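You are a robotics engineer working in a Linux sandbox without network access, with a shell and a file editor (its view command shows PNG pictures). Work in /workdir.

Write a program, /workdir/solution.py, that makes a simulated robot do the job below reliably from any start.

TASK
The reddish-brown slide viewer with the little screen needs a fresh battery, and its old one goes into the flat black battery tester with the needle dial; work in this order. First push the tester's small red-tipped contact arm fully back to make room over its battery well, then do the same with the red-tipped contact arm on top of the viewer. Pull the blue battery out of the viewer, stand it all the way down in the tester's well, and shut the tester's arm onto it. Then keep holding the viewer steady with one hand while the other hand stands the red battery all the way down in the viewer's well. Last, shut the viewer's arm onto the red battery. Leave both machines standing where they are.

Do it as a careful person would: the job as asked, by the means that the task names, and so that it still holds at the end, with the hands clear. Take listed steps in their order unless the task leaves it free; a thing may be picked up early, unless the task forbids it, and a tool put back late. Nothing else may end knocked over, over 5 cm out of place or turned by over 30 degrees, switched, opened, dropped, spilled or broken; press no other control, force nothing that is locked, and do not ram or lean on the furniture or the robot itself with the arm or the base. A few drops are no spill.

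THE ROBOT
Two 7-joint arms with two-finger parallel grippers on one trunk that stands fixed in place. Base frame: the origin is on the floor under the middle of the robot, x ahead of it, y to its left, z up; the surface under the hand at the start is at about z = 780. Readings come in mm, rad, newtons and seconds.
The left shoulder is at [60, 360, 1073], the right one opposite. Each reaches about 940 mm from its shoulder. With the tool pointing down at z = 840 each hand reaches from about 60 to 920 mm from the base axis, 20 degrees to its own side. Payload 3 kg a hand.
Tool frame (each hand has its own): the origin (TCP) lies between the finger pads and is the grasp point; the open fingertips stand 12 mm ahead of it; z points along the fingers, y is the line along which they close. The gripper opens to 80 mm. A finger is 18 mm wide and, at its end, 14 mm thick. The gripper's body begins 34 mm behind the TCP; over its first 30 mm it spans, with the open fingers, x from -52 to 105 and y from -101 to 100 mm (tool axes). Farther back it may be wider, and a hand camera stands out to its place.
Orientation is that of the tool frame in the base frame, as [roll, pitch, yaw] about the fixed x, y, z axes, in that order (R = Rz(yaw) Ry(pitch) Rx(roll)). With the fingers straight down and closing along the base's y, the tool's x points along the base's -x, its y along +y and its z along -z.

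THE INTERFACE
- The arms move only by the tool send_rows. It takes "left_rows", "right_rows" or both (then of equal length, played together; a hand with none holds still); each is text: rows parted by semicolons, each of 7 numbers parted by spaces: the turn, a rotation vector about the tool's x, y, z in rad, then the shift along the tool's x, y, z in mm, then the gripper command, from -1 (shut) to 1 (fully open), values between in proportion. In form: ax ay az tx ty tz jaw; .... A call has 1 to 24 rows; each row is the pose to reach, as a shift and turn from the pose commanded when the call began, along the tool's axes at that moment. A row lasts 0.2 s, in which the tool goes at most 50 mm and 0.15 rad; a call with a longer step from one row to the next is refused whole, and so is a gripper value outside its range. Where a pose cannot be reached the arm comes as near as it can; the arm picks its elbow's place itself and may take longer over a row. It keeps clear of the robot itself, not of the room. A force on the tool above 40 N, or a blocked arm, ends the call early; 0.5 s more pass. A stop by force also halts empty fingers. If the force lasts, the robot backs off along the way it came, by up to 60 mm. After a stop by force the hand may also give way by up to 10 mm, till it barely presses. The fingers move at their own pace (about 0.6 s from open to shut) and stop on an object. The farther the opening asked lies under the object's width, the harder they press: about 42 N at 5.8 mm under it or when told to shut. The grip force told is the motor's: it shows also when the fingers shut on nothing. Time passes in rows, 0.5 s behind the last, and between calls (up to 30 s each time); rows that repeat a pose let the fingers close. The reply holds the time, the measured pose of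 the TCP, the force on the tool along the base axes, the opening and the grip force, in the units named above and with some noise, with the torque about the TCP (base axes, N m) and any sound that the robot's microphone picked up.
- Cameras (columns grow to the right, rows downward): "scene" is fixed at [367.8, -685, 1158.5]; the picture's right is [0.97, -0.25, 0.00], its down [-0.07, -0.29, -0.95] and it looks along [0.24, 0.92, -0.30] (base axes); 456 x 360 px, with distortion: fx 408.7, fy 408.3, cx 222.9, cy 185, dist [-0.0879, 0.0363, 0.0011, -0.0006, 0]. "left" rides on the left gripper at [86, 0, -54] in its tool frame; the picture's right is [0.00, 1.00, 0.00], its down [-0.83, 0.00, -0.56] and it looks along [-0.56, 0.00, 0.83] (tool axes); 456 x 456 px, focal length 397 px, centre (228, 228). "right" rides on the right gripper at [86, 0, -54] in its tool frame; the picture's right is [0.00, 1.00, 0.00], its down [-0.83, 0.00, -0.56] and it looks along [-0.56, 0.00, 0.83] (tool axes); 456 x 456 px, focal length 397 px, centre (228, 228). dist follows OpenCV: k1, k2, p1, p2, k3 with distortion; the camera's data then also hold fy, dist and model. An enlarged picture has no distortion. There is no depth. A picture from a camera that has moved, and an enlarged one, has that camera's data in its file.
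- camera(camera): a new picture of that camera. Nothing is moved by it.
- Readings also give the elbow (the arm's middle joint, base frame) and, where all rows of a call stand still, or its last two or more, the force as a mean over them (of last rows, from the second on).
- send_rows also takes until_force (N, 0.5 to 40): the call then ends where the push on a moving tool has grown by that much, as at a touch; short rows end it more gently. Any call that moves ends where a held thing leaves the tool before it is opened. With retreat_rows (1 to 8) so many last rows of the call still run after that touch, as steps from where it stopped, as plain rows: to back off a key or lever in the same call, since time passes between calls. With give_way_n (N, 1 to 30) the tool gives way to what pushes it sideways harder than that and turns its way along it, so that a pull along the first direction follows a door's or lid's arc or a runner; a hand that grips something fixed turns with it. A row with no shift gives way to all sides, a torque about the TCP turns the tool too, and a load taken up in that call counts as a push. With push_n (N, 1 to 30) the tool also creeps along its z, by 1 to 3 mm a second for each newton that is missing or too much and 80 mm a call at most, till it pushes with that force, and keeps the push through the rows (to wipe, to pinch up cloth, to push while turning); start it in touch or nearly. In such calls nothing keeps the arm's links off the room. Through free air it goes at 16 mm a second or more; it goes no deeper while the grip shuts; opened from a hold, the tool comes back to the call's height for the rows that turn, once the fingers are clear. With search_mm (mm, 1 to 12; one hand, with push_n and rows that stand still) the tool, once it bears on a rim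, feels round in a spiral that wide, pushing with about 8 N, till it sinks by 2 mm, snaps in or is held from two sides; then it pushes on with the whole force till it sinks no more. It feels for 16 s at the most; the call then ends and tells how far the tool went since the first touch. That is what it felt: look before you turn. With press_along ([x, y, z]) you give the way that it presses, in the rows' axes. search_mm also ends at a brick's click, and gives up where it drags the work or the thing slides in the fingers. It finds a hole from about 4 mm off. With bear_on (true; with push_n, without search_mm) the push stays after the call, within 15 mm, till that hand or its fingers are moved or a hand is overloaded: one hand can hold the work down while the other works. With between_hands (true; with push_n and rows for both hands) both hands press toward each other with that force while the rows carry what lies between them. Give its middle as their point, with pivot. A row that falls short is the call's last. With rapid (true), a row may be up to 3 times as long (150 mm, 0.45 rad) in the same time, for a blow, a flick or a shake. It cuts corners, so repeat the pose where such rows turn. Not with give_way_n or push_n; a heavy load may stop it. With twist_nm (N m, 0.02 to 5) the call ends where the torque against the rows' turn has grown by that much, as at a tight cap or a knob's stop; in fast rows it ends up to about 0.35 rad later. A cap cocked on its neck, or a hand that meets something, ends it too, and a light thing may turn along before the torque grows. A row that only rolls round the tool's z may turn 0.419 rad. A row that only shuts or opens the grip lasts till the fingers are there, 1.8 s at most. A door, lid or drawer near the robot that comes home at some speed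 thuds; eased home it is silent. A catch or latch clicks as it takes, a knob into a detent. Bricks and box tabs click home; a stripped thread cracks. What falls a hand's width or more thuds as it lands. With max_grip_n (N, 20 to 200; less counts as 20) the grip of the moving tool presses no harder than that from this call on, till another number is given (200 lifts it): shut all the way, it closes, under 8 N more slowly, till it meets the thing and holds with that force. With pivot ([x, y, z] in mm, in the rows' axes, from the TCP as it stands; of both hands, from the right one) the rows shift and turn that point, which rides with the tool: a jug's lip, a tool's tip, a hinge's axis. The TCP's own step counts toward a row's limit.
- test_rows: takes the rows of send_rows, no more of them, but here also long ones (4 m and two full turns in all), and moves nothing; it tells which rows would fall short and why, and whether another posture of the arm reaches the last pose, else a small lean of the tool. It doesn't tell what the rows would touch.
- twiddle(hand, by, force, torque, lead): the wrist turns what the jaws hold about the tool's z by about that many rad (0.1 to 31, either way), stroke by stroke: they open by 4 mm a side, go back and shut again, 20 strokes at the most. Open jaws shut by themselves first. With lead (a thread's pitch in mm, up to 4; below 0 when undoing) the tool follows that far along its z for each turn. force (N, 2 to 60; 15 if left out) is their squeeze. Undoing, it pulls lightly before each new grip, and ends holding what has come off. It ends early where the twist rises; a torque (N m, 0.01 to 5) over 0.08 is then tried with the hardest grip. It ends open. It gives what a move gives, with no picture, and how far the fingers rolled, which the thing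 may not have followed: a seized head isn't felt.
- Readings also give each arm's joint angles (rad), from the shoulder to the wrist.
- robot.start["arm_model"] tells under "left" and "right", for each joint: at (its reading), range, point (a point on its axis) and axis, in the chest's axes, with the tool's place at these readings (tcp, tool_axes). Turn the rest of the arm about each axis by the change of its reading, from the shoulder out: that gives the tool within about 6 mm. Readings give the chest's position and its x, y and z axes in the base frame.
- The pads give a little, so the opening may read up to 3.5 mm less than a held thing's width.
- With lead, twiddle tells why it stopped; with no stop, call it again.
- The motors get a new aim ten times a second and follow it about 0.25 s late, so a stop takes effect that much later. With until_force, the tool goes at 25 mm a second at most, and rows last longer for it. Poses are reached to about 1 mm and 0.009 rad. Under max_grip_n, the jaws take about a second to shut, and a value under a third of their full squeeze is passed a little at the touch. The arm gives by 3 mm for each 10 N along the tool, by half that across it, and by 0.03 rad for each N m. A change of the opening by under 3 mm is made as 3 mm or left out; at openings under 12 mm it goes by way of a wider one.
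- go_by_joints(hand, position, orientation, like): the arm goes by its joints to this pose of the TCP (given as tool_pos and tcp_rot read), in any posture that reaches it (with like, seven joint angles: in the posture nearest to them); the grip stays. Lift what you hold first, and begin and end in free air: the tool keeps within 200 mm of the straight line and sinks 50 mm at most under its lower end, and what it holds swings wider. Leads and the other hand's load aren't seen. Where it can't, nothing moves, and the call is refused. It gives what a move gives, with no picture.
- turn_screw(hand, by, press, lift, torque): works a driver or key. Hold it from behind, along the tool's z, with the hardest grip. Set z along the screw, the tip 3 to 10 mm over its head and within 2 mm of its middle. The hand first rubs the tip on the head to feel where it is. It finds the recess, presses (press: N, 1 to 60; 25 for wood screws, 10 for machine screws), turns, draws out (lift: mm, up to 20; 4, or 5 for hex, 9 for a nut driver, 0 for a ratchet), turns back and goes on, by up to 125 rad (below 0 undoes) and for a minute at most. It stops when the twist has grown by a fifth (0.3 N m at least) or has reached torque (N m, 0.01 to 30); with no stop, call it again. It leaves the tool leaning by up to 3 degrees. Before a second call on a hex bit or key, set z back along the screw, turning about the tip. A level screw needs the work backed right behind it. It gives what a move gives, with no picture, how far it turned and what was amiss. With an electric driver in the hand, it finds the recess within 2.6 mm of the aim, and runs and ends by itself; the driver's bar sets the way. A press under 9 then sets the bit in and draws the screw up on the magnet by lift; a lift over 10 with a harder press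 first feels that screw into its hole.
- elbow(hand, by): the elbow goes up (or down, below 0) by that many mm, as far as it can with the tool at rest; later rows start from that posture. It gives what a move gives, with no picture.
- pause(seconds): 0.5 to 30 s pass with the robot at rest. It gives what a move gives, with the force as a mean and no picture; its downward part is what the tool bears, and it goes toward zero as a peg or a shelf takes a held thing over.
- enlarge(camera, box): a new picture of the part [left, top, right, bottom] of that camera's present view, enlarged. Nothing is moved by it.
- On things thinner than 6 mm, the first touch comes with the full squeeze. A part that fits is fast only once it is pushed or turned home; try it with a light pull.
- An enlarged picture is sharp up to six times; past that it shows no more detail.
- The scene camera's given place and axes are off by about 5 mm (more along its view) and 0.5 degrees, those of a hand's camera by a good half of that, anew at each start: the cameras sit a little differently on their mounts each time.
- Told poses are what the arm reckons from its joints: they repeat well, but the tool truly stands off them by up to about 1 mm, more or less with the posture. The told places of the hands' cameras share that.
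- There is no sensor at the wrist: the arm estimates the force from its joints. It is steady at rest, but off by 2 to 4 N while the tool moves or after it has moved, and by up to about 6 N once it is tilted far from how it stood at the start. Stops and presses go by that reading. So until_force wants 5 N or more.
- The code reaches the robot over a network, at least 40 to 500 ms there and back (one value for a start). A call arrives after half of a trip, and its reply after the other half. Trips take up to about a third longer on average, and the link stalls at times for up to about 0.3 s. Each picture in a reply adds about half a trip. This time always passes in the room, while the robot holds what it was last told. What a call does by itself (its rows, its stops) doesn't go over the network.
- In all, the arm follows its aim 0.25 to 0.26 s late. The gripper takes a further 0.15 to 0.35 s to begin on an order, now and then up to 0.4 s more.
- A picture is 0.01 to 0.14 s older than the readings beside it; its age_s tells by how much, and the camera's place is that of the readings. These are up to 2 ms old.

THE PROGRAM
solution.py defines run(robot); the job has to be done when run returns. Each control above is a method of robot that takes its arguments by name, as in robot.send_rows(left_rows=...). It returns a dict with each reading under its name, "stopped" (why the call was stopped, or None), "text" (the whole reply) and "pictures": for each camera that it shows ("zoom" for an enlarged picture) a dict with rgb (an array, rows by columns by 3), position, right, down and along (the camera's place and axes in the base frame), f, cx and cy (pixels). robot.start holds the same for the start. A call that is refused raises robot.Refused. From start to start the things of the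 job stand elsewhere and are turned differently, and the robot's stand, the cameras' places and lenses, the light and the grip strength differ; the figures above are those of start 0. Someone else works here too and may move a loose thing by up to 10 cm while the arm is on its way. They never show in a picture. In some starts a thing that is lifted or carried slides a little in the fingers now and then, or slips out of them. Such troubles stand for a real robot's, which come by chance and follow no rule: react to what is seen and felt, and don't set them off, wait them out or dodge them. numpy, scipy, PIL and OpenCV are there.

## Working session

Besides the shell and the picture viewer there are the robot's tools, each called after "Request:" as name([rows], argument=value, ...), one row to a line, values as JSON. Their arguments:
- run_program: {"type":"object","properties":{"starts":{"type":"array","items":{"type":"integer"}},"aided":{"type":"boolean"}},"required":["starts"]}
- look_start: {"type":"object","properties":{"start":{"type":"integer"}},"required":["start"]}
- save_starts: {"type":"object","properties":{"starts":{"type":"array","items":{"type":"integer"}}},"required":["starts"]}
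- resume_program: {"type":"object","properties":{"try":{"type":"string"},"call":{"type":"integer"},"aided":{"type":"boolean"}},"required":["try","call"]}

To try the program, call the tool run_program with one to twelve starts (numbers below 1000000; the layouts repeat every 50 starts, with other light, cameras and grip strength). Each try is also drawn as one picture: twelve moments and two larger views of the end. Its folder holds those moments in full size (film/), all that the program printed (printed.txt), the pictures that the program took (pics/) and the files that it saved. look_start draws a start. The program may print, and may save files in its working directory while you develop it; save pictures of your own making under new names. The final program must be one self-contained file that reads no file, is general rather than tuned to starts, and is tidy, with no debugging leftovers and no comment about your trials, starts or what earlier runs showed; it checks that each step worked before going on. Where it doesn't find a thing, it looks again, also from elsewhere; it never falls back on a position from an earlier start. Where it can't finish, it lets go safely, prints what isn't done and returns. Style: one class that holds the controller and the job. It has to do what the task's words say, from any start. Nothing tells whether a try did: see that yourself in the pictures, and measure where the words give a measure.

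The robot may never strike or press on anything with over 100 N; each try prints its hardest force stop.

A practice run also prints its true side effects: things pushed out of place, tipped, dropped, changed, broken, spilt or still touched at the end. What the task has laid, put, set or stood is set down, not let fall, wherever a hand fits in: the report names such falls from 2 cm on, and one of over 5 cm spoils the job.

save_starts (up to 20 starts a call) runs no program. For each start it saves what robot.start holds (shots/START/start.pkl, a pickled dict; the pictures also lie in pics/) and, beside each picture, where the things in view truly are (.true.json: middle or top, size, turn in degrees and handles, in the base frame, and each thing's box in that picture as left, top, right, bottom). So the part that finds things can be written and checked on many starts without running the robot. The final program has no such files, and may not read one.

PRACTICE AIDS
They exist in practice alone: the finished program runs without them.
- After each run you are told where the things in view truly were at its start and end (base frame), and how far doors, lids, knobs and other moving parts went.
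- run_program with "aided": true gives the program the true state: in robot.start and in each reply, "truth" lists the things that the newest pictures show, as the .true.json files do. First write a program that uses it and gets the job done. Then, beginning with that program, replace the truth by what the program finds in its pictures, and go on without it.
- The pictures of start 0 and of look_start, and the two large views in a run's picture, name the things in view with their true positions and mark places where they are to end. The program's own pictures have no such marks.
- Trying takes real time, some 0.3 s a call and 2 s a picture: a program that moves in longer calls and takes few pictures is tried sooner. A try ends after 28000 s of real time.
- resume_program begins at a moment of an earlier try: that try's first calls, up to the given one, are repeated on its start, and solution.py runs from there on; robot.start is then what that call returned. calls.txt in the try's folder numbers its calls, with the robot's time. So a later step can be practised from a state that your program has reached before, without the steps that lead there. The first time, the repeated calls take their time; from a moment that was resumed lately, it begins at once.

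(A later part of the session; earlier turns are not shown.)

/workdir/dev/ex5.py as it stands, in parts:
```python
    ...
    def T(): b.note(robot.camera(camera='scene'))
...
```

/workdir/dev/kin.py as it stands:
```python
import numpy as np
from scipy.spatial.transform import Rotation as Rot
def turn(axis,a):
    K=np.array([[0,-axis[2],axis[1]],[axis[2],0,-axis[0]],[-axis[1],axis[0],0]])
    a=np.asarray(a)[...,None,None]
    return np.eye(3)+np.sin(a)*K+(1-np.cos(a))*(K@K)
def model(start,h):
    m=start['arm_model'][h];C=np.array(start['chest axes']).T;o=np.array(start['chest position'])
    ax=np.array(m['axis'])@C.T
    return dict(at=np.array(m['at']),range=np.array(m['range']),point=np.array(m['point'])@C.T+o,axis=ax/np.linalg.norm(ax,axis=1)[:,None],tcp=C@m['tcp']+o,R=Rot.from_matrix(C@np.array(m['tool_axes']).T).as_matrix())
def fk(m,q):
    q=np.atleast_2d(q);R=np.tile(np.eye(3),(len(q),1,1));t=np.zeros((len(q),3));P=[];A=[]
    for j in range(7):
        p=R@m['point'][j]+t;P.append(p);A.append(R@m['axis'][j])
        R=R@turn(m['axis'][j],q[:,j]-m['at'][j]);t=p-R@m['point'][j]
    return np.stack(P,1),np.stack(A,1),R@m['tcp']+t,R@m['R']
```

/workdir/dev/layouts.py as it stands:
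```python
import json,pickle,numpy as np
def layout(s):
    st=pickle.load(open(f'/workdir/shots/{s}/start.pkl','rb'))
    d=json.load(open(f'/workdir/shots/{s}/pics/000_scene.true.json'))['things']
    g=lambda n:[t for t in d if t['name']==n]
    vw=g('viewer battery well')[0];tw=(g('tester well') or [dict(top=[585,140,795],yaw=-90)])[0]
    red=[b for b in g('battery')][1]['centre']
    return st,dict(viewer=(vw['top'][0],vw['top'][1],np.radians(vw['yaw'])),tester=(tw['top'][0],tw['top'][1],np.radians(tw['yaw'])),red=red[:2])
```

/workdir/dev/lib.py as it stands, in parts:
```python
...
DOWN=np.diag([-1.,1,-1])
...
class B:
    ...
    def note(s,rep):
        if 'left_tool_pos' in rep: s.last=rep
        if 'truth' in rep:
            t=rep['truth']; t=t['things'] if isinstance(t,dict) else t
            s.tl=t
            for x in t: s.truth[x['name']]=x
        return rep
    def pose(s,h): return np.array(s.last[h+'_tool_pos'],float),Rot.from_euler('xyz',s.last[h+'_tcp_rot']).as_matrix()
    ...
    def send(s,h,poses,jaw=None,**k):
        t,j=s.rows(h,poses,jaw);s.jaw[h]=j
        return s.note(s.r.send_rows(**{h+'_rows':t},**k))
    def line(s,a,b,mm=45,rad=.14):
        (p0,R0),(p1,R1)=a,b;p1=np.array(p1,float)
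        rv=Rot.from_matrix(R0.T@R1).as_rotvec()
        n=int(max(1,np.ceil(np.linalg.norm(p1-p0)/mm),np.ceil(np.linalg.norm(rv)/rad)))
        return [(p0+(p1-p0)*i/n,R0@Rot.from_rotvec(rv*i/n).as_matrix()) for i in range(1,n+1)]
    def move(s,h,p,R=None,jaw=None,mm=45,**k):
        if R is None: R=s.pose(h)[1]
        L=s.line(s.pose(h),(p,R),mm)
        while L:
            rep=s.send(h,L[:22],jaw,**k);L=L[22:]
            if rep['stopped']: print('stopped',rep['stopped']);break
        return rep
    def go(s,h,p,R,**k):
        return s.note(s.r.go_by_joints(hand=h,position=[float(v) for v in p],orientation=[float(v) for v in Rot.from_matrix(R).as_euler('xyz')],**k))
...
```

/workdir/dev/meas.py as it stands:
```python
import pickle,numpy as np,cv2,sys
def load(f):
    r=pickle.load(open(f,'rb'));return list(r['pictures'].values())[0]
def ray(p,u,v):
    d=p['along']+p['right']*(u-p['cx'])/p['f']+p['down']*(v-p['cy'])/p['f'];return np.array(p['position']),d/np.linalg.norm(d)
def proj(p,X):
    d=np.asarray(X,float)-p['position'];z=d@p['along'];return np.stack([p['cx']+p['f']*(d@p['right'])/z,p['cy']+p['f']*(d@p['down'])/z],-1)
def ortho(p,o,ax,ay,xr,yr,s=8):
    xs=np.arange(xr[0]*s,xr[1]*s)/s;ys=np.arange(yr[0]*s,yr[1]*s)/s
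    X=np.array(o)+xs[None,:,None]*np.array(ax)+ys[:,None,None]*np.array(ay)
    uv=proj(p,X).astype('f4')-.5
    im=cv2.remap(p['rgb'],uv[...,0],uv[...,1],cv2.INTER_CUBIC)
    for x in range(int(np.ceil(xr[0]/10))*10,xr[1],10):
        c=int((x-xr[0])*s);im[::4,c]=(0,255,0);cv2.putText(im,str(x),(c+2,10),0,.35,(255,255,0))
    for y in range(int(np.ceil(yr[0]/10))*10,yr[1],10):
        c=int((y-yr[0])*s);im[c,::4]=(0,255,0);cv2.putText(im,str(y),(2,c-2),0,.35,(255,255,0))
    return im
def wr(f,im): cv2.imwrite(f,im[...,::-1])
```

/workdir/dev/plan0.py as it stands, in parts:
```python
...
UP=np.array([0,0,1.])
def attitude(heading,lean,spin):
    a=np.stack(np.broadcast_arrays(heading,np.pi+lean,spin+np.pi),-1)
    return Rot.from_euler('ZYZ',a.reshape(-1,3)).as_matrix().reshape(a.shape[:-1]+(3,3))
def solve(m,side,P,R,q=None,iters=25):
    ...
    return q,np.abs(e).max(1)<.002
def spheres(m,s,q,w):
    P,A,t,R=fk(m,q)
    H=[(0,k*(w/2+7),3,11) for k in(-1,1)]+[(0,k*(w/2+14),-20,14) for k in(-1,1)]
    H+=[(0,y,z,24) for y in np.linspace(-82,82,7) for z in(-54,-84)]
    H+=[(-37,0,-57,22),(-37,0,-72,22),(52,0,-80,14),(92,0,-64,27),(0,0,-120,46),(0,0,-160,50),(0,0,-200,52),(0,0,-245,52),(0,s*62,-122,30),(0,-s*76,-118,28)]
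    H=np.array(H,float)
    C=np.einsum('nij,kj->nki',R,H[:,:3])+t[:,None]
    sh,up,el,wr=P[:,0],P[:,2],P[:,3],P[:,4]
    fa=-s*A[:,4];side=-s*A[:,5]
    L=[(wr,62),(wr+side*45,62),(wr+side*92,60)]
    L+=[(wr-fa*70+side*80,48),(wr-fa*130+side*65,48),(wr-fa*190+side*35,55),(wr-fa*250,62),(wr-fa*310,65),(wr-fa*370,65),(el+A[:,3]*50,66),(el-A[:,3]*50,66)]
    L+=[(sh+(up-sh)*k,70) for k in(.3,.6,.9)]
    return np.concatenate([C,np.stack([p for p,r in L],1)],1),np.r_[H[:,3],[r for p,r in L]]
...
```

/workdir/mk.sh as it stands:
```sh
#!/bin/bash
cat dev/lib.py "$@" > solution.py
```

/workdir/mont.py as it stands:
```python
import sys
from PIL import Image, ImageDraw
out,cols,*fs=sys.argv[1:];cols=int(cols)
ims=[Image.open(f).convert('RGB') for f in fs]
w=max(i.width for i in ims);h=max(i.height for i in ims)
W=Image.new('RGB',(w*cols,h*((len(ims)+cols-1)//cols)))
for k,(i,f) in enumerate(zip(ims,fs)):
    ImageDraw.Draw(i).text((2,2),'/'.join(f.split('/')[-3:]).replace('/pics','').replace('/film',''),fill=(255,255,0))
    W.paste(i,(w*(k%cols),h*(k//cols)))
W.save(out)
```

View /workdir/pics/a.png

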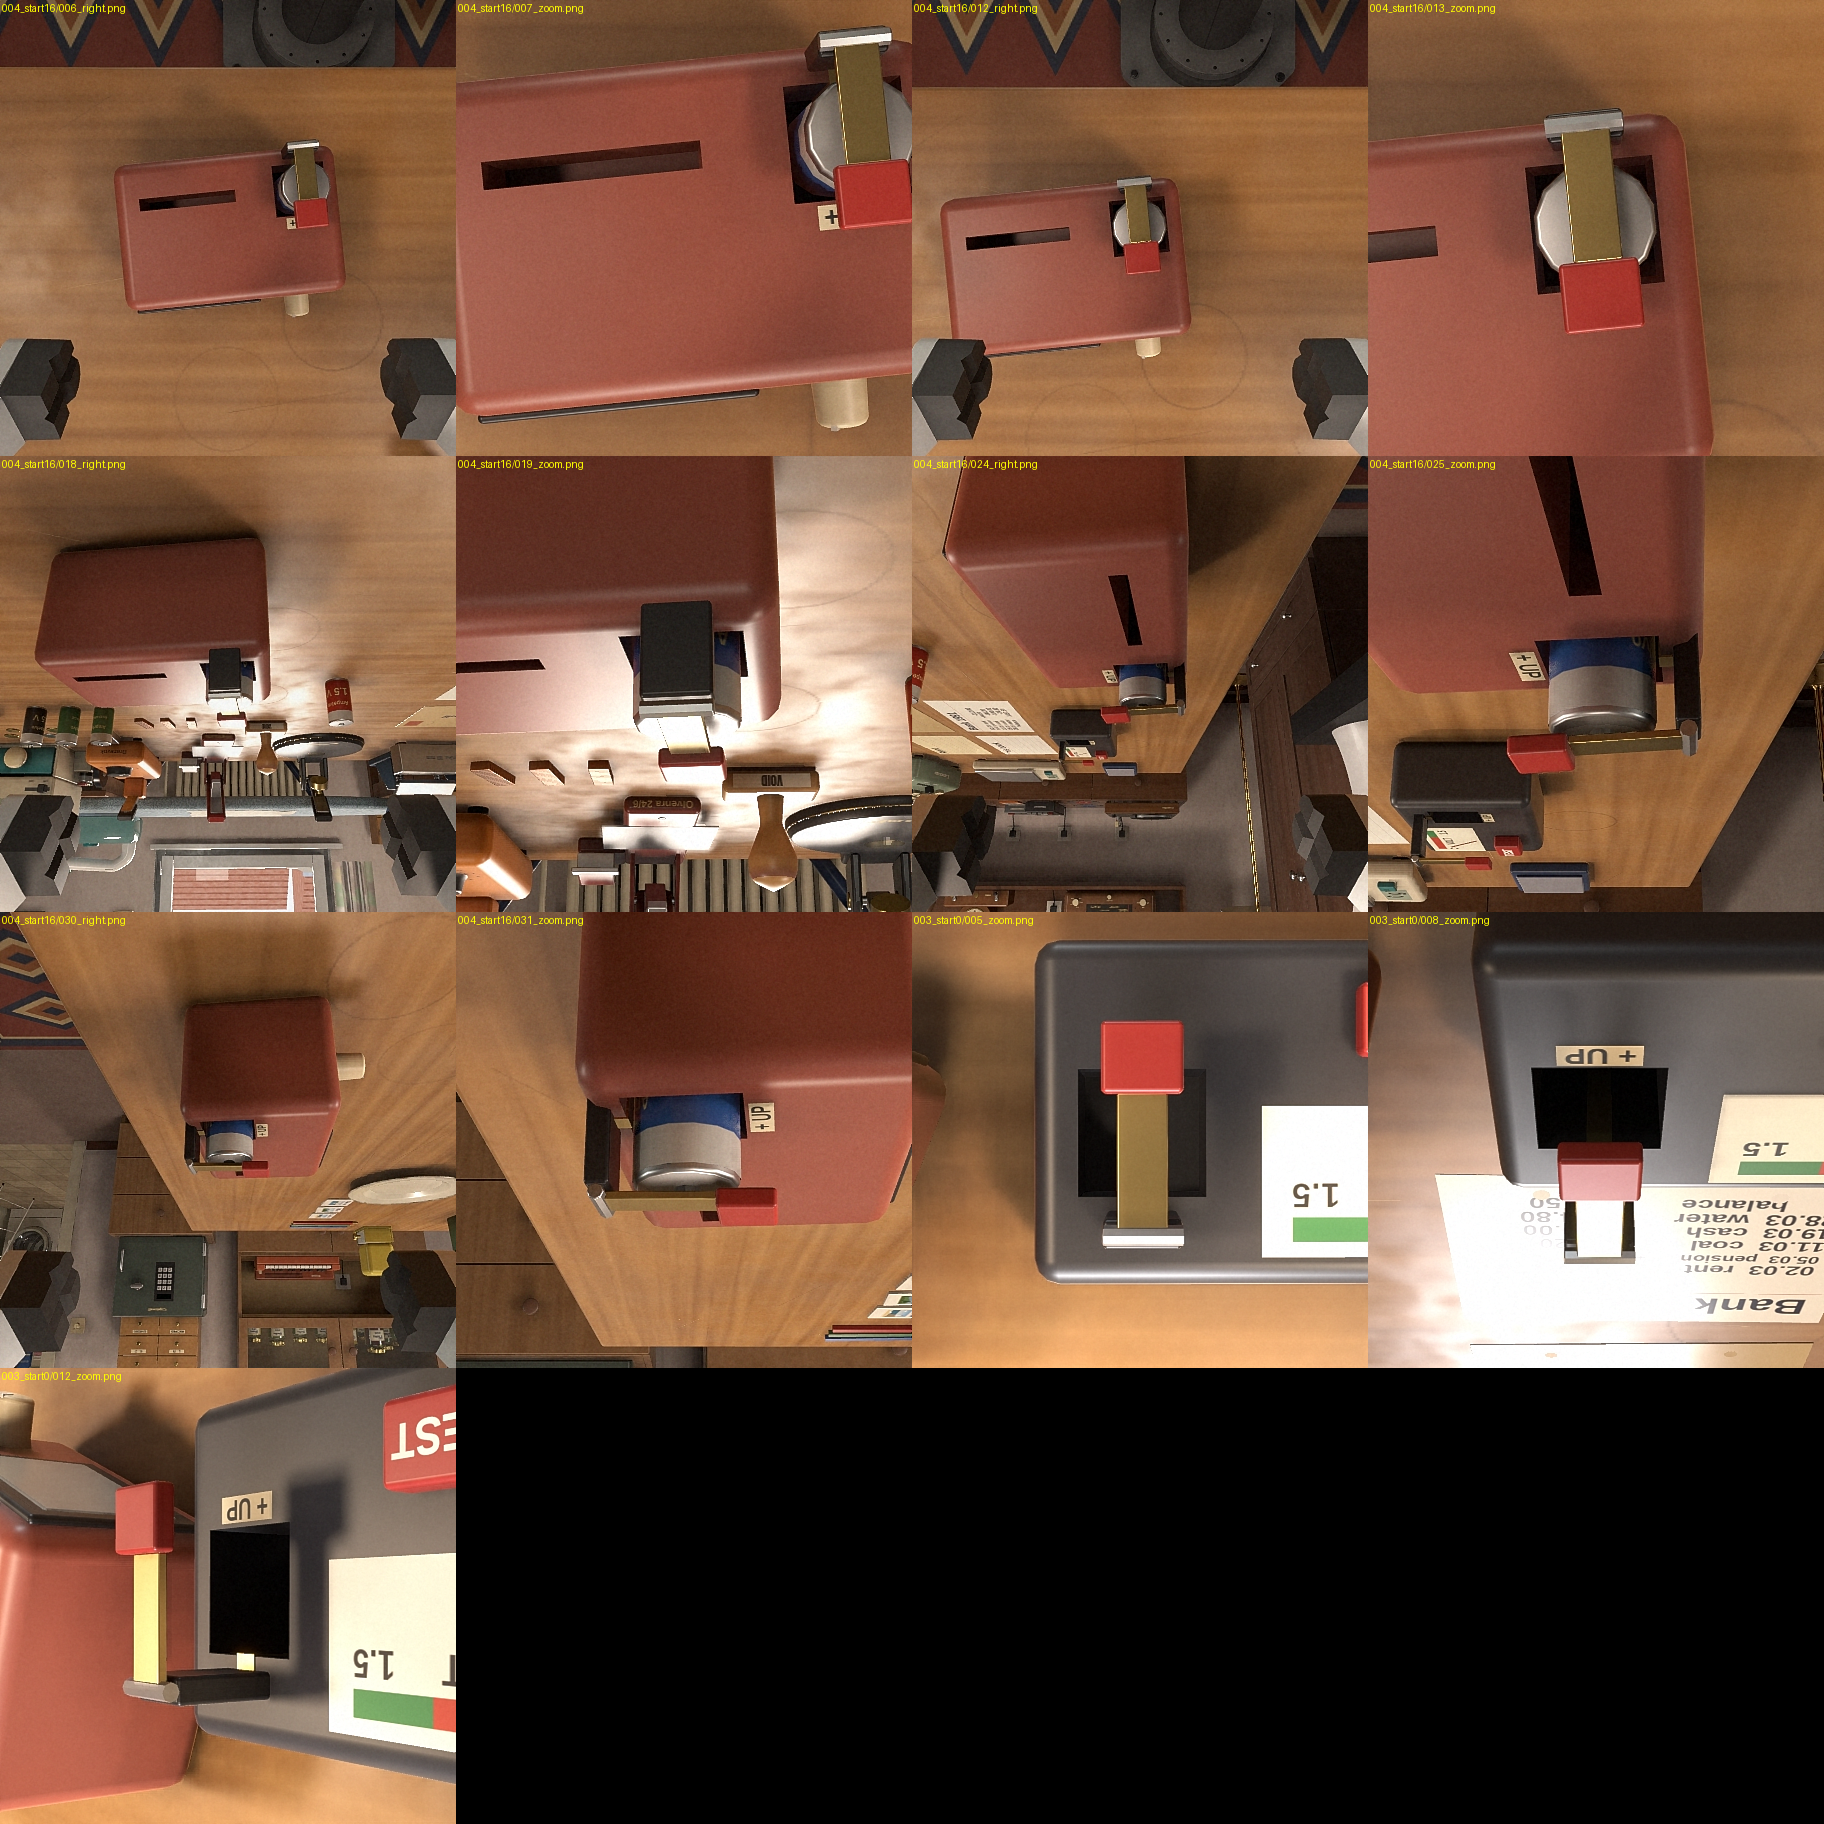

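```bash
cd /workdir; python3 - <<'E'
import sys;sys.path.insert(0,'dev')
from meas import *
yaw=np.radians(96);X=np.array([np.cos(yaw),np.sin(yaw),0]);Y=np.array([-X[1],X[0],0])
ims=[]
for z in (850,855):
    row=[]
    for f in ('topz','topwz','lz','rz'):
        p=load(f'runs/004_start16/{f}.pkl')
        row.append(ortho(p,[501,-173,z],X,-Y,(-45,30),(-30,35),6))
    ims.append(np.hstack(row))
wr('pics/a.png',np.vstack(ims))
E
```

```text
(no output)
```

View /workdir/pics/a.png

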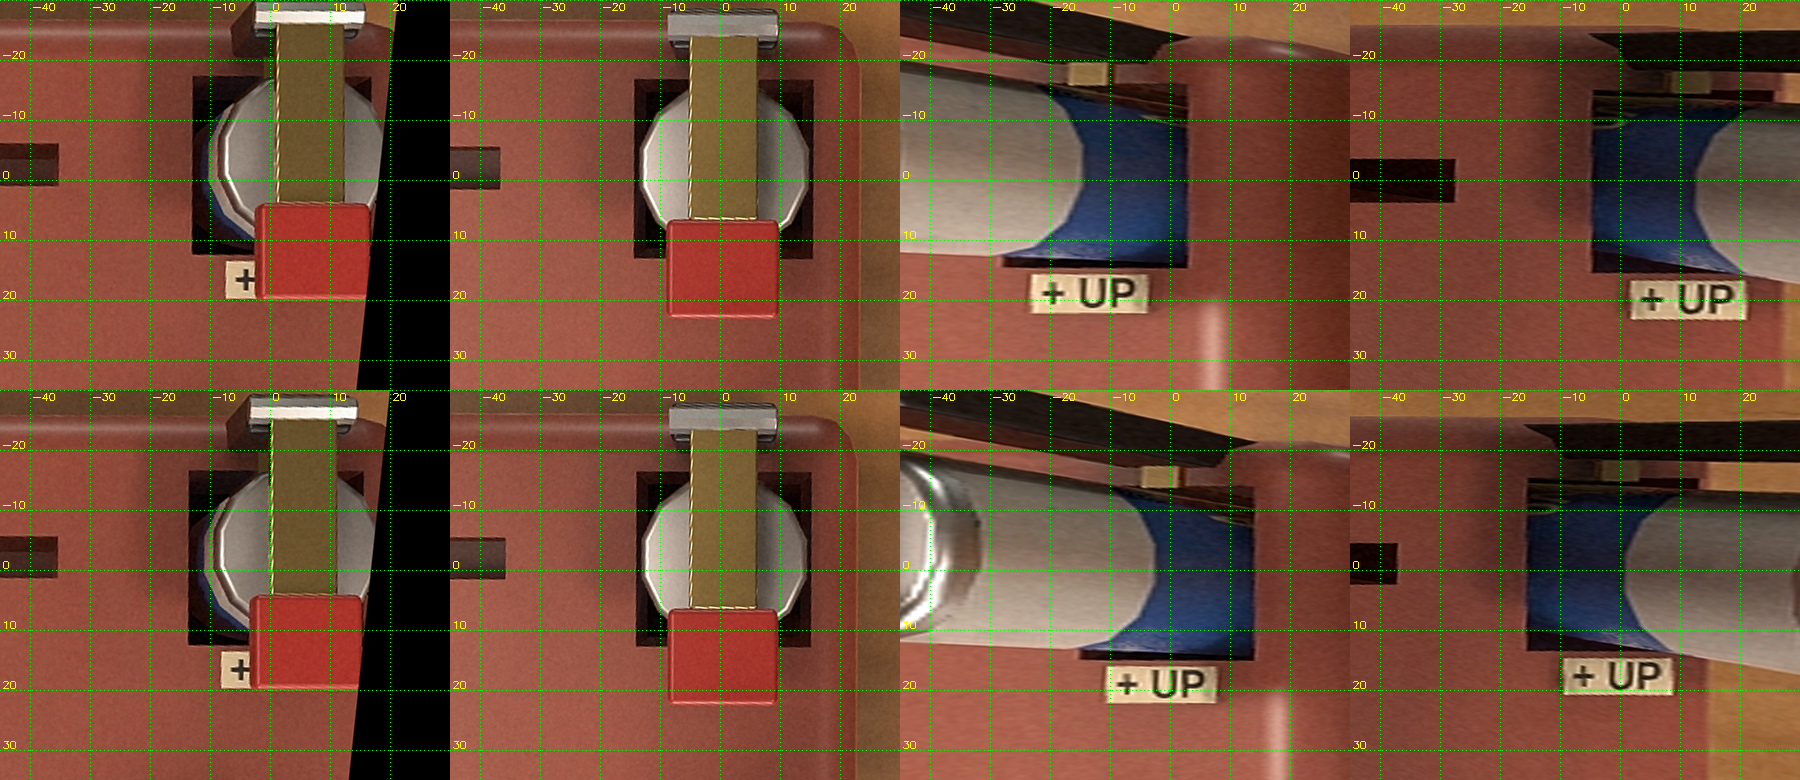

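```bash
cd /workdir; python3 - <<'E'
import sys;sys.path.insert(0,'dev')
from meas import *
from scipy.spatial.transform import Rotation as Rot
last=pickle.load(open('runs/004_start16/last.pkl','rb'))
P=np.array(last['left_tool_pos']);R=Rot.from_euler('xyz',last['left_tcp_rot']).as_matrix();print(P,R.round(2))
for f in ('h0','h1','h2'):
    p=load(f'runs/004_start16/{f}.pkl');print(f,R.T@(p['position']-P),R.T@p['along'])
E
cat dev/ex2.py; python3 mont.py pics/a.png 3 runs/004_start16/pics/0{40_right,44_right,50_right,41_zoom,45_zoom,51_zoom}.png
```

```text
[ 549.9  100.1 1050.2] [[-0.  1.  0.]
 [ 1.  0.  0.]
 [ 0.  0. -1.]]
h0 [-330.43653586    0.98390601  -32.15941072] [ 0.99999722 -0.00490094  0.0028922 ]
h1 [-330.33673606    0.9837668   -32.05921101] [ 0.999997   -0.0048011   0.00299236]
h2 [-330.33673606    0.9837668   -32.05921101] [ 0.999997   -0.0048011   0.00299236]
def run(robot):
    b=B(robot)
    v=b.truth['slide viewer'];yaw=np.radians(v['yaw'])
    vw=np.array(b.truth['viewer battery well']['top'])+[0,0,35];vc=np.array(v['centre'])
    k=0
    def shot(h,name,box=(128,128,328,328)):
        rep=robot.camera(camera=h);b.save(name,rep)
        if box: rep=robot.enlarge(camera=h,box=list(box));b.save(name+'z',rep)
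    def view(h,t,along,up,d,name,box=(128,128,328,328)):
        p,R=look_pose(t,along,up,d)
        p0,R0=b.pose(h)
        b.move(h,[p0[0],p0[1],max(p0[2],1000)])
        try:
            b.go(h,[p[0],p[1],max(p[2],1000)],R)
            b.move(h,p,R);print(name,b.pose(h)[0],p)
            shot(h,name,box)
        except robot.Refused as e: print(name,e)
    b.move('left',[450,450,1100],DOWN)
    view('right',vc+[0,0,30],[0,0,-1],[-1,0,0],220,'top')
    view('right',vw,[0,0,-1],[-1,0,0],200,'topw')
    view('right',vw,[.9,0,-.35],[0,0,-1],220,'f')
    view('right',vw,[0,.9,-.35],[0,0,-1],220,'r')
    view('right',vw,[0,-.9,-.35],[0,0,-1],220,'l')
    # the left hand, seen by the right camera
    b.move('right',b.pose('right')[0]+[0,0,100])
    b.go('right',[500,-350,1100],DOWN)
    b.move('left',[550,100,1050],DOWN,jaw=-.3)
    t=np.array([550,100,1080.])
    view('right',t,[0,1,0],[0,0,-1],330,'h0',(108,108,348,348))
    b.move('left',[550,100,1050],Rz(np.pi/2)@DOWN);shot('right','h1',(108,108,348,348))
    b.move('left',[550,100,1050],DOWN);b.move('left',[550,100,1050],Rz(-np.pi/2)@DOWN);shot('right','h2',(108,108,348,348))
    b.save('last',b.last)
```

View /workdir/pics/a.png

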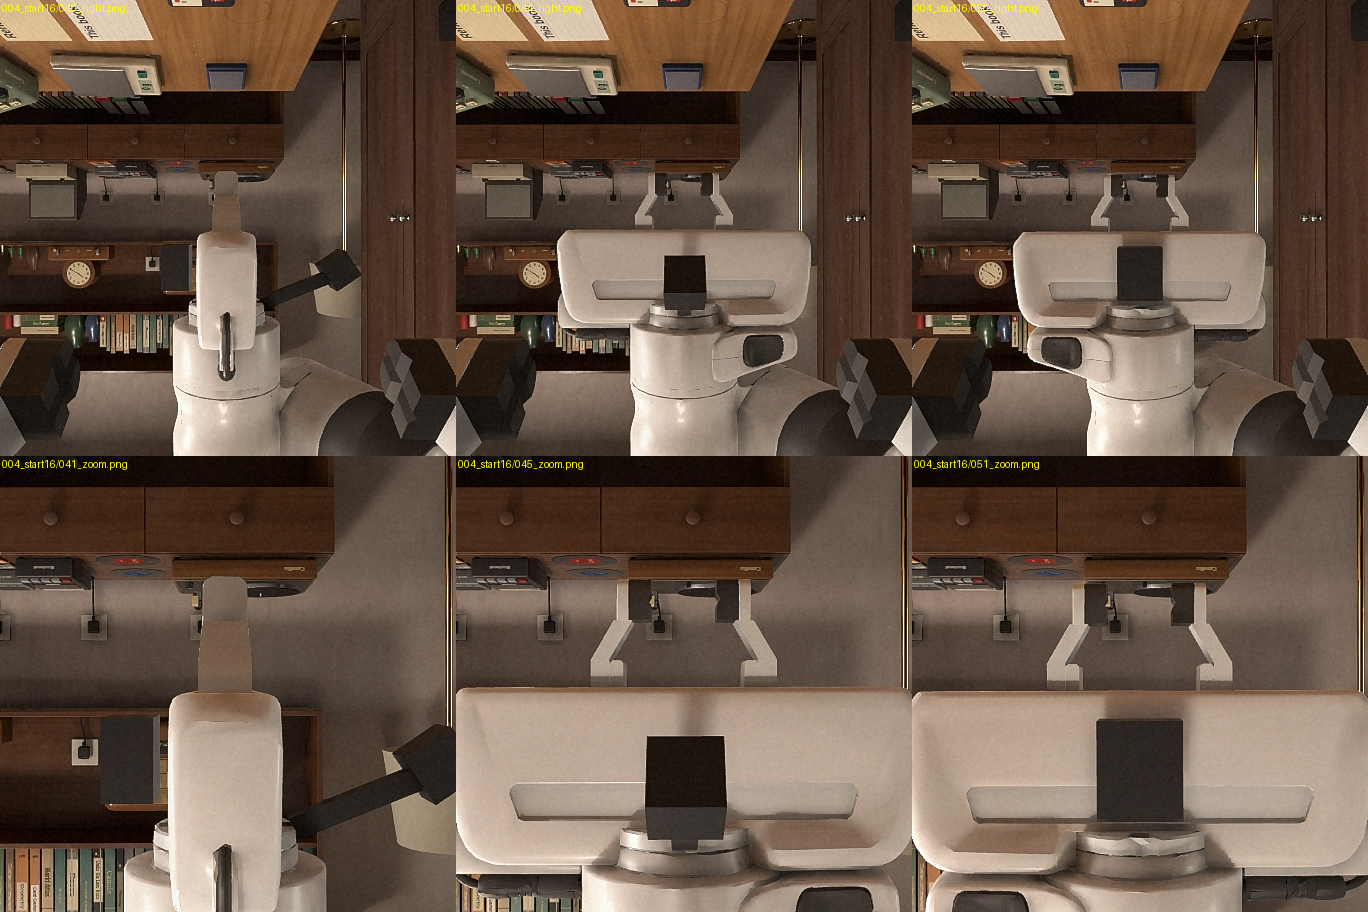

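```bash
cd /workdir; cat > dev/ex6.py <<'E'
def run(robot):
    b=B(robot);Z=np.array([0,0,1.])
    M={h:model(robot.start,h) for h in('left','right')}
    print(M['left']['range'].round(2).tolist(),M['right']['range'].round(2).tolist())
    b.move('left',[400,450,1100],DOWN,jaw=-1)
    h='right';m=M[h]
    def J(): return np.array(b.last[h+'_joint angles'])
    for P,att,tw in (([620,-150,1000],(-90,35,180),0),([620,-150,1000],(-90,35,180),.5),([700,-100,1000],(200,60,180),-.4),([500,-200,1000],(30,25,0),0)):
        R=attitude(*np.radians(att))[None];P=np.array([P],float)
        q,ok=solve(m,-1,P,R);q[:,2]+=tw;q,ok=solve(m,-1,P,R,q)
        t=b.last['time_s'];t0=time.time()
        try:
            r=b.go(h,P[0],R[0],like=[float(v) for v in q[0]])
            print('go',ok,q[0].round(2),(J()-q[0]).round(3),'dt %.1f real %.1f'%(r['time_s']-t,time.time()-t0),(b.pose(h)[0]-P[0]).round(1),r['text'][:100].replace('\n','|'))
        except robot.Refused as e: print('ref',e,q)
        q=J()[None];P2=P-Z*70+[20,30,0];L=b.line(b.pose(h),(P2[0],R[0]),20);b.send(h,L)
        for p,Rr in L: q,ok=solve(m,-1,p[None],Rr[None],q,6)
        print('  rows',(J()-q[0]).round(3));b.move(h,P[0])
    # long rows move
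    for P,att in (([400,-450,1100],(180,0,0)),([650,0,1000],(-90,45,180)),([400,-450,1100],(180,0,0))):
        R=attitude(*np.radians(att));q=J()[None];L=b.line(b.pose(h),(np.array(P,float),R));t=b.last['time_s'];t0=time.time();r=b.move(h,P,R)
        for p,Rr in L: q,ok=solve(m,-1,p[None],Rr[None],q,6)
        print('  long',len(L),'dt %.1f real %.1f'%(r['time_s']-t,time.time()-t0),J().round(2),(J()-q[0]).round(3))
    # jitter with commanded tracking
    P=np.array([600,-200,950.]);R=attitude(np.pi,.2,np.pi);q,ok=solve(m,-1,P[None],R[None]);b.go(h,P,R,like=[float(v) for v in q[0]])
    def err(tag): p,Rm=b.pose(h);print(tag,(p-P).round(1),Rot.from_matrix(Rm@R.T).as_rotvec().round(3),b.last[h+'_wrist_force'])
    err('go')
    for d,n in (([0,0,0],2),([0,0,0],4),([0,0,-20],2),([0,0,0],2),([0,0,-20],8),([0,0,-5],4),([1,0,0],1),([1,0,0],1),([-1,0,0],1),([0,1,0],1),([0,-.5,0],1),([0,0,-2],2),([0,0,-2],2),([0,0,40],2),([0,0,0],3),([40,0,0],2),([-40,0,0],2),([0,40,0],2),([0,-40,0],2),([0,0,-40],2)):
        d=np.array(d,float);s=R.T@d
        b.note(robot.send_rows(right_rows=';'.join('0 0 0 %.3f %.3f %.3f -1'%tuple(s*(i+1)/n) for i in range(n))));P=P+d;err('%s %d'%(d,n))
    print(b.last['text'])
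E
python3 - <<'E'
src=open('/workdir/dev/plan0.py').read()
a=src.index('def attitude');b=src.index('def spheres')
open('/workdir/dev/ik0.py','w').write(open('/workdir/dev/kin.py').read()+src[a:b])
E
./mk.sh dev/ik0.py dev/ex6.py
```

```text
(no output)
```

Request:
run_program(starts=[20], aided=true)

```text
start 20: the program ran to its end; ended at 66 s after 37 calls; force stops 0; side effects: none; picture: runs/008_start20/film.png
truly, at the start (base frame, mm): tester contact arm middle [577.0, 140.0, 846.0], turned to -0.0 degrees (shut 0.0, open 100.0); viewer contact arm middle [777.0, -36.0, 877.0], turned to 1.8 degrees (shut 0.0, open 100.0); battery middle [785.0, -36.0, 850.0], turned 86.0 degrees; tester well top [585.0, 140.0, 795.0], turned -90.0 degrees; slide viewer middle [770.0, 6.0, 827.0], turned -94.0 degrees; battery middle [417.0, 13.0, 805.0], turned 158.0 degrees; viewer battery well top [785.0, -36.0, 825.0], turned -94.0 degrees; test key middle [560.0, 202.0, 824.0], slid to -0.0 (shut 0.0, open 4.0); battery tester middle [580.0, 180.0, 812.0], turned -90.0 degrees; book plate middle [722.0, 335.0, 780.0], turned -88.0 degrees; old statement middle [722.0, 160.0, 780.0], turned -92.0 degrees; tare key middle [702.0, 486.0, 805.0], slid to -0.0 (shut 0.0, open 4.0); stamp pad middle [550.0, 550.0, 787.0], turned 90.0 degrees; record card middle [850.0, 335.0, 780.0], turned -90.0 degrees; viewer switch middle [716.0, -29.0, 816.0], turned to 0.0 degrees (shut 0.0, open 60.0); letter scale middle [770.0, 530.0, 794.0], turned -95.0 degrees
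truly, at the end (base frame, mm): tester contact arm middle [577.0, 140.0, 846.0], turned to -0.0 degrees (shut 0.0, open 100.0); viewer contact arm middle [777.0, -36.0, 877.0], turned to 1.8 degrees (shut 0.0, open 100.0); battery middle [785.0, -36.0, 850.0], turned 86.0 degrees; tester well top [585.0, 140.0, 795.0], turned -90.0 degrees; slide viewer middle [770.0, 6.0, 827.0], turned -94.0 degrees; battery middle [417.0, 13.0, 805.0], turned 158.0 degrees; viewer battery well top [785.0, -36.0, 825.0], turned -94.0 degrees; viewer switch middle [716.0, -29.0, 816.0], turned to 0.0 degrees (shut 0.0, open 60.0); rubber stamp middle [875.0, -120.0, 819.0], turned -90.0 degrees; stamp pad middle [550.0, 550.0, 787.0], turned 90.0 degrees; battery tester middle [580.0, 180.0, 812.0], turned -90.0 degrees; old statement middle [722.0, 160.0, 780.0], turned -92.0 degrees; test key middle [560.0, 202.0, 824.0], slid to -0.0 (shut 0.0, open 4.0); tare key middle [702.0, 486.0, 805.0], slid to -0.0 (shut 0.0, open 4.0)
truly, parts that move: tester contact arm turns from 0 (shut) to 100 (open) degrees: -0 at the start, -0 to -0 on the way, -0 at the end; viewer contact arm turns from 0 (shut) to 100 (open) degrees: 1.8 at the start, 1.8 to 1.8 on the way, 1.8 at the end; test key slides from 0 (shut) to 4 (open) mm: -0 at the start, -0 to -0 on the way, -0 at the end; tare key slides from 0 (shut) to 4 (open) mm: -0 at the start, -0 to -0 on the way, -0 at the end; viewer switch turns from 0 (shut) to 60 (open) degrees: 0 at the start, 0 to 0 on the way, 0 at the end
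 1.76  1.89 -1.33  1.22 -3.65] [-0.063  0.091  0.08   0.082 -0.076  0.206 -0.098]
  long 12 dt 0.9 real 1.3 [-0.78  1.72  1.76  1.9  -1.33  1.22 -3.64] [ 0.924  0.091 -0.587 -0.806  0.073 -0.842 -0.096]
go [ 0.3  0.2 -0.2] [-0.002  0.001 -0.002] [-0.6, 1.7, 2.1]
[0. 0. 0.] 2 [ 0.3  0.3 -0.3] [-0.002  0.001 -0.002] [-0.4, 1.6, 2.4]
[0. 0. 0.] 4 [ 0.3  0.3 -0.3] [-0.002  0.001 -0.002] [-0.6, 1.5, 2.2]
[  0.   0. -20.] 2 [0.3 0.5 0.5] [-0.002  0.001 -0.002] [0.0, -1.0, 2.8]
[0. 0. 0.] 2 [0.2 0.4 0.1] [-0.002  0.001 -0.002] [-0.1, -1.0, 2.6]
[  0.   0. -20.] 8 [0.1 0.3 0.2] [-0.002  0.001 -0.002] [-1.4, 0.7, 3.7]
[ 0.  0. -5.] 4 [0.  0.3 0.2] [-0.002  0.001 -0.002] [0.7, -0.4, 2.1]
[1. 0. 0.] 1 [-1.   0.3  0.3] [-0.002  0.001 -0.002] [0.3, -0.1, 2.1]
[1. 0. 0.] 1 [-0.5  0.1  0.2] [-0.002  0.001 -0.002] [0.5, -0.9, 2.5]
[-1.  0.  0.] 1 [0.4 0.1 0.2] [-0.002  0.001 -0.002] [0.5, -0.9, 2.3]
[0. 1. 0.] 1 [-0.2 -0.1  0.5] [-0.002  0.001 -0.002] [0.9, -0.2, 2.7]
[ 0.  -0.5  0. ] 1 [-0.1  0.4  0.5] [-0.002  0.001 -0.002] [0.9, -0.1, 2.5]
[ 0.  0. -2.] 2 [0.1 0.3 0.1] [-0.002  0.001 -0.002] [-0.8, 1.0, 3.4]
[ 0.  0. -2.] 2 [0.1 0.4 0.1] [-0.002  0.001 -0.002] [0.1, -0.5, 2.5]
[ 0.  0. 40.] 2 [-0.3  0.5 -0.4] [-0.002  0.001 -0.002] [-0.6, 0.5, 1.3]
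[0. 0. 0.] 3 [-0.3  0.4 -0.5] [-0.002  0.001 -0.002] [-0.6, 0.7, 1.4]
[40.  0.  0.] 2 [-0.6 -0.3  0.1] [-0.002  0.004 -0.002] [-0.7, 1.2, 3.2]
[-40.   0.   0.] 2 [ 0.2  0.2 -0.1] [-0.002  0.    -0.   ] [1.5, -0.5, 1.8]
[ 0. 40.  0.] 2 [-0.1  0.1  0.3] [-0.004  0.001 -0.003] [1.6, -0.9, 2.7]
[  0. -40.   0.] 2 [ 0.1 -0.1 -0.2] [-0.001  0.001 -0.002] [-0.6, 0.5, 2.8]
[  0.   0. -40.] 2 [ 0.3 -0.3  0. ] [-0.001  0.001 -0.002] [-0.6, -0.1, 2.1]
time_s: 65.5
left_tool_pos: [400.1, 449.3, 1099.8]
left_tcp_rot: [3.14, 0.002, 3.142]
left_wrist_force: [0.5, 0.9, 0.1]
left_torque: [0.02, 0.03, -0.05]
left_gripper_width: 0.0
left_finger_force: 23.2
left_joint angles: [-0.084, -0.649, -0.152, 2.599, -0.099, 1.187, -0.168]
left_elbow: [-66.9, 362.0, 1373.9]
right_tool_pos: [601.3, -199.8, 901.0]
right_tcp_rot: [3.141, -0.199, -0.002]
right_wrist_force: [-0.6, -0.1, 2.1]
right_torque: [-0.04, -0.07, 0.03]
right_gripper_width: 0.0
right_finger_force: 26.0
right_joint angles: [0.335, 0.243, -0.044, 2.304, -0.12, 0.407, -2.742]
right_elbow: [209.0, -312.0, 1360.1]
right joints allow a turn about the tool's z of: [5.585, -1.571]
chest position: [-0.2, -0.2, 1072.9]
chest axes: [[1.0, 0.0, 0.0002], [0.0, 1.0, 0.0002], [-0.0002, -0.0002, 1.0]]
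```

```bash
cd /workdir; head -18 runs/008_start20/printed.txt; cat runs/008_start20/calls.txt | cut -c1-200 | head -24
```

```text
[[-2.86, 2.86], [-1.73, 1.73], [-2.86, 2.86], [0.1, 3.04], [-2.86, 2.86], [-0.58, 3.12], [-3.65, 2.08]] [[-2.86, 2.86], [-1.73, 1.73], [-2.86, 2.86], [0.1, 3.04], [-2.86, 2.86], [-0.58, 3.12], [-3.65, 2.08]]
go [ True] [0.06 0.19 0.18 2.08 0.76 0.87 1.3 ] [ 0.036  0.    -0.036 -0.001  0.006  0.003  0.002] dt 2.4 real 3.0 [-0.1 -0.1 -0.1] time_s: 4.3|left_tool_pos: [400.0, 449.2, 1099.9]|left_tcp_rot: [-3.142, 0.002, 3.141]|left_wrist_fo
  rows [ 0.002  0.003  0.001 -0.002  0.006 -0.002 -0.004]
go [ True] [-0.23  0.21  0.49  2.09  0.69  0.84  1.34] [ 0.018 -0.004 -0.017  0.001  0.007 -0.001 -0.005] dt 1.4 real 1.5 [-0.3  0.5  0. ] time_s: 8.6|left_tool_pos: [400.3, 449.6, 1099.6]|left_tcp_rot: [-3.142, 0.002, 3.141]|left_wrist_fo
  rows [ 0.009 -0.002 -0.009 -0.     0.006  0.002 -0.004]
go [False] [ 0.71  0.46 -0.37  2.2  -0.12 -0.48 -2.88] [ 0.031  0.008 -0.042 -0.003 -0.035 -0.07   0.045] dt 6.6 real 7.6 [-0.2  0.4 -0.1] time_s: 18.1|left_tool_pos: [400.3, 449.7, 1099.6]|left_tcp_rot: [-3.142, 0.002, 3.141]|left_wrist_f
  rows [-0.11  -0.121  0.126  0.069  0.045 -0.102 -0.136]
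go [ True] [ 0.39  0.1  -0.01  2.09 -0.06  1.39 -3.27] [ 0.079 -0.    -0.079 -0.001  0.005  0.001 -0.003] dt 3.5 real 4.3 [ 0.1 -0.2  0.1] time_s: 24.0|left_tool_pos: [400.4, 449.6, 1099.6]|left_tcp_rot: [3.142, 0.002, 3.142]|left_wrist_fo
  rows [-0.089  0.002  0.096 -0.002 -0.027  0.002  0.023]
  long 19 dt 5.3 real 6.1 [-1.12  1.72  2.11  2.3  -1.28  2.37 -3.64] [-2.417  3.352  2.942 -0.454  0.13   0.426 -0.095]
  long 9 dt 2.6 real 3.2 [-0.76  1.72  1.76  1.89 -1.33  1.22 -3.65] [-0.063  0.091  0.08   0.082 -0.076  0.206 -0.098]
  long 12 dt 0.9 real 1.3 [-0.78  1.72  1.76  1.9  -1.33  1.22 -3.64] [ 0.924  0.091 -0.587 -0.806  0.073 -0.842 -0.096]
go [ 0.3  0.2 -0.2] [-0.002  0.001 -0.002] [-0.6, 1.7, 2.1]
[0. 0. 0.] 2 [ 0.3  0.3 -0.3] [-0.002  0.001 -0.002] [-0.4, 1.6, 2.4]
[0. 0. 0.] 4 [ 0.3  0.3 -0.3] [-0.002  0.001 -0.002] [-0.6, 1.5, 2.2]
[  0.   0. -20.] 2 [0.3 0.5 0.5] [-0.002  0.001 -0.002] [0.0, -1.0, 2.8]
[0. 0. 0.] 2 [0.2 0.4 0.1] [-0.002  0.001 -0.002] [-0.1, -1.0, 2.6]
[  0.   0. -20.] 8 [0.1 0.3 0.2] [-0.002  0.001 -0.002] [-1.4, 0.7, 3.7]
1 1.9 s send_rows
2 4.3 s go_by_joints
3 5.8 s send_rows
4 7.2 s send_rows
5 8.6 s go_by_joints
6 10.2 s send_rows
7 11.5 s send_rows
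8 18.1 s go_by_joints
9 19.5 s send_rows
10 20.5 s send_rows
11 24.0 s go_by_joints
12 25.6 s send_rows
13 26.8 s send_rows
14 32.1 s send_rows
15 34.7 s send_rows
16 35.6 s send_rows
17 40.3 s go_by_joints
18 42.3 s send_rows
19 43.8 s send_rows
20 45.0 s send_rows
21 46.1 s send_rows
22 48.5 s send_rows
23 50.0 s send_rows
24 51.0 s send_rows
```

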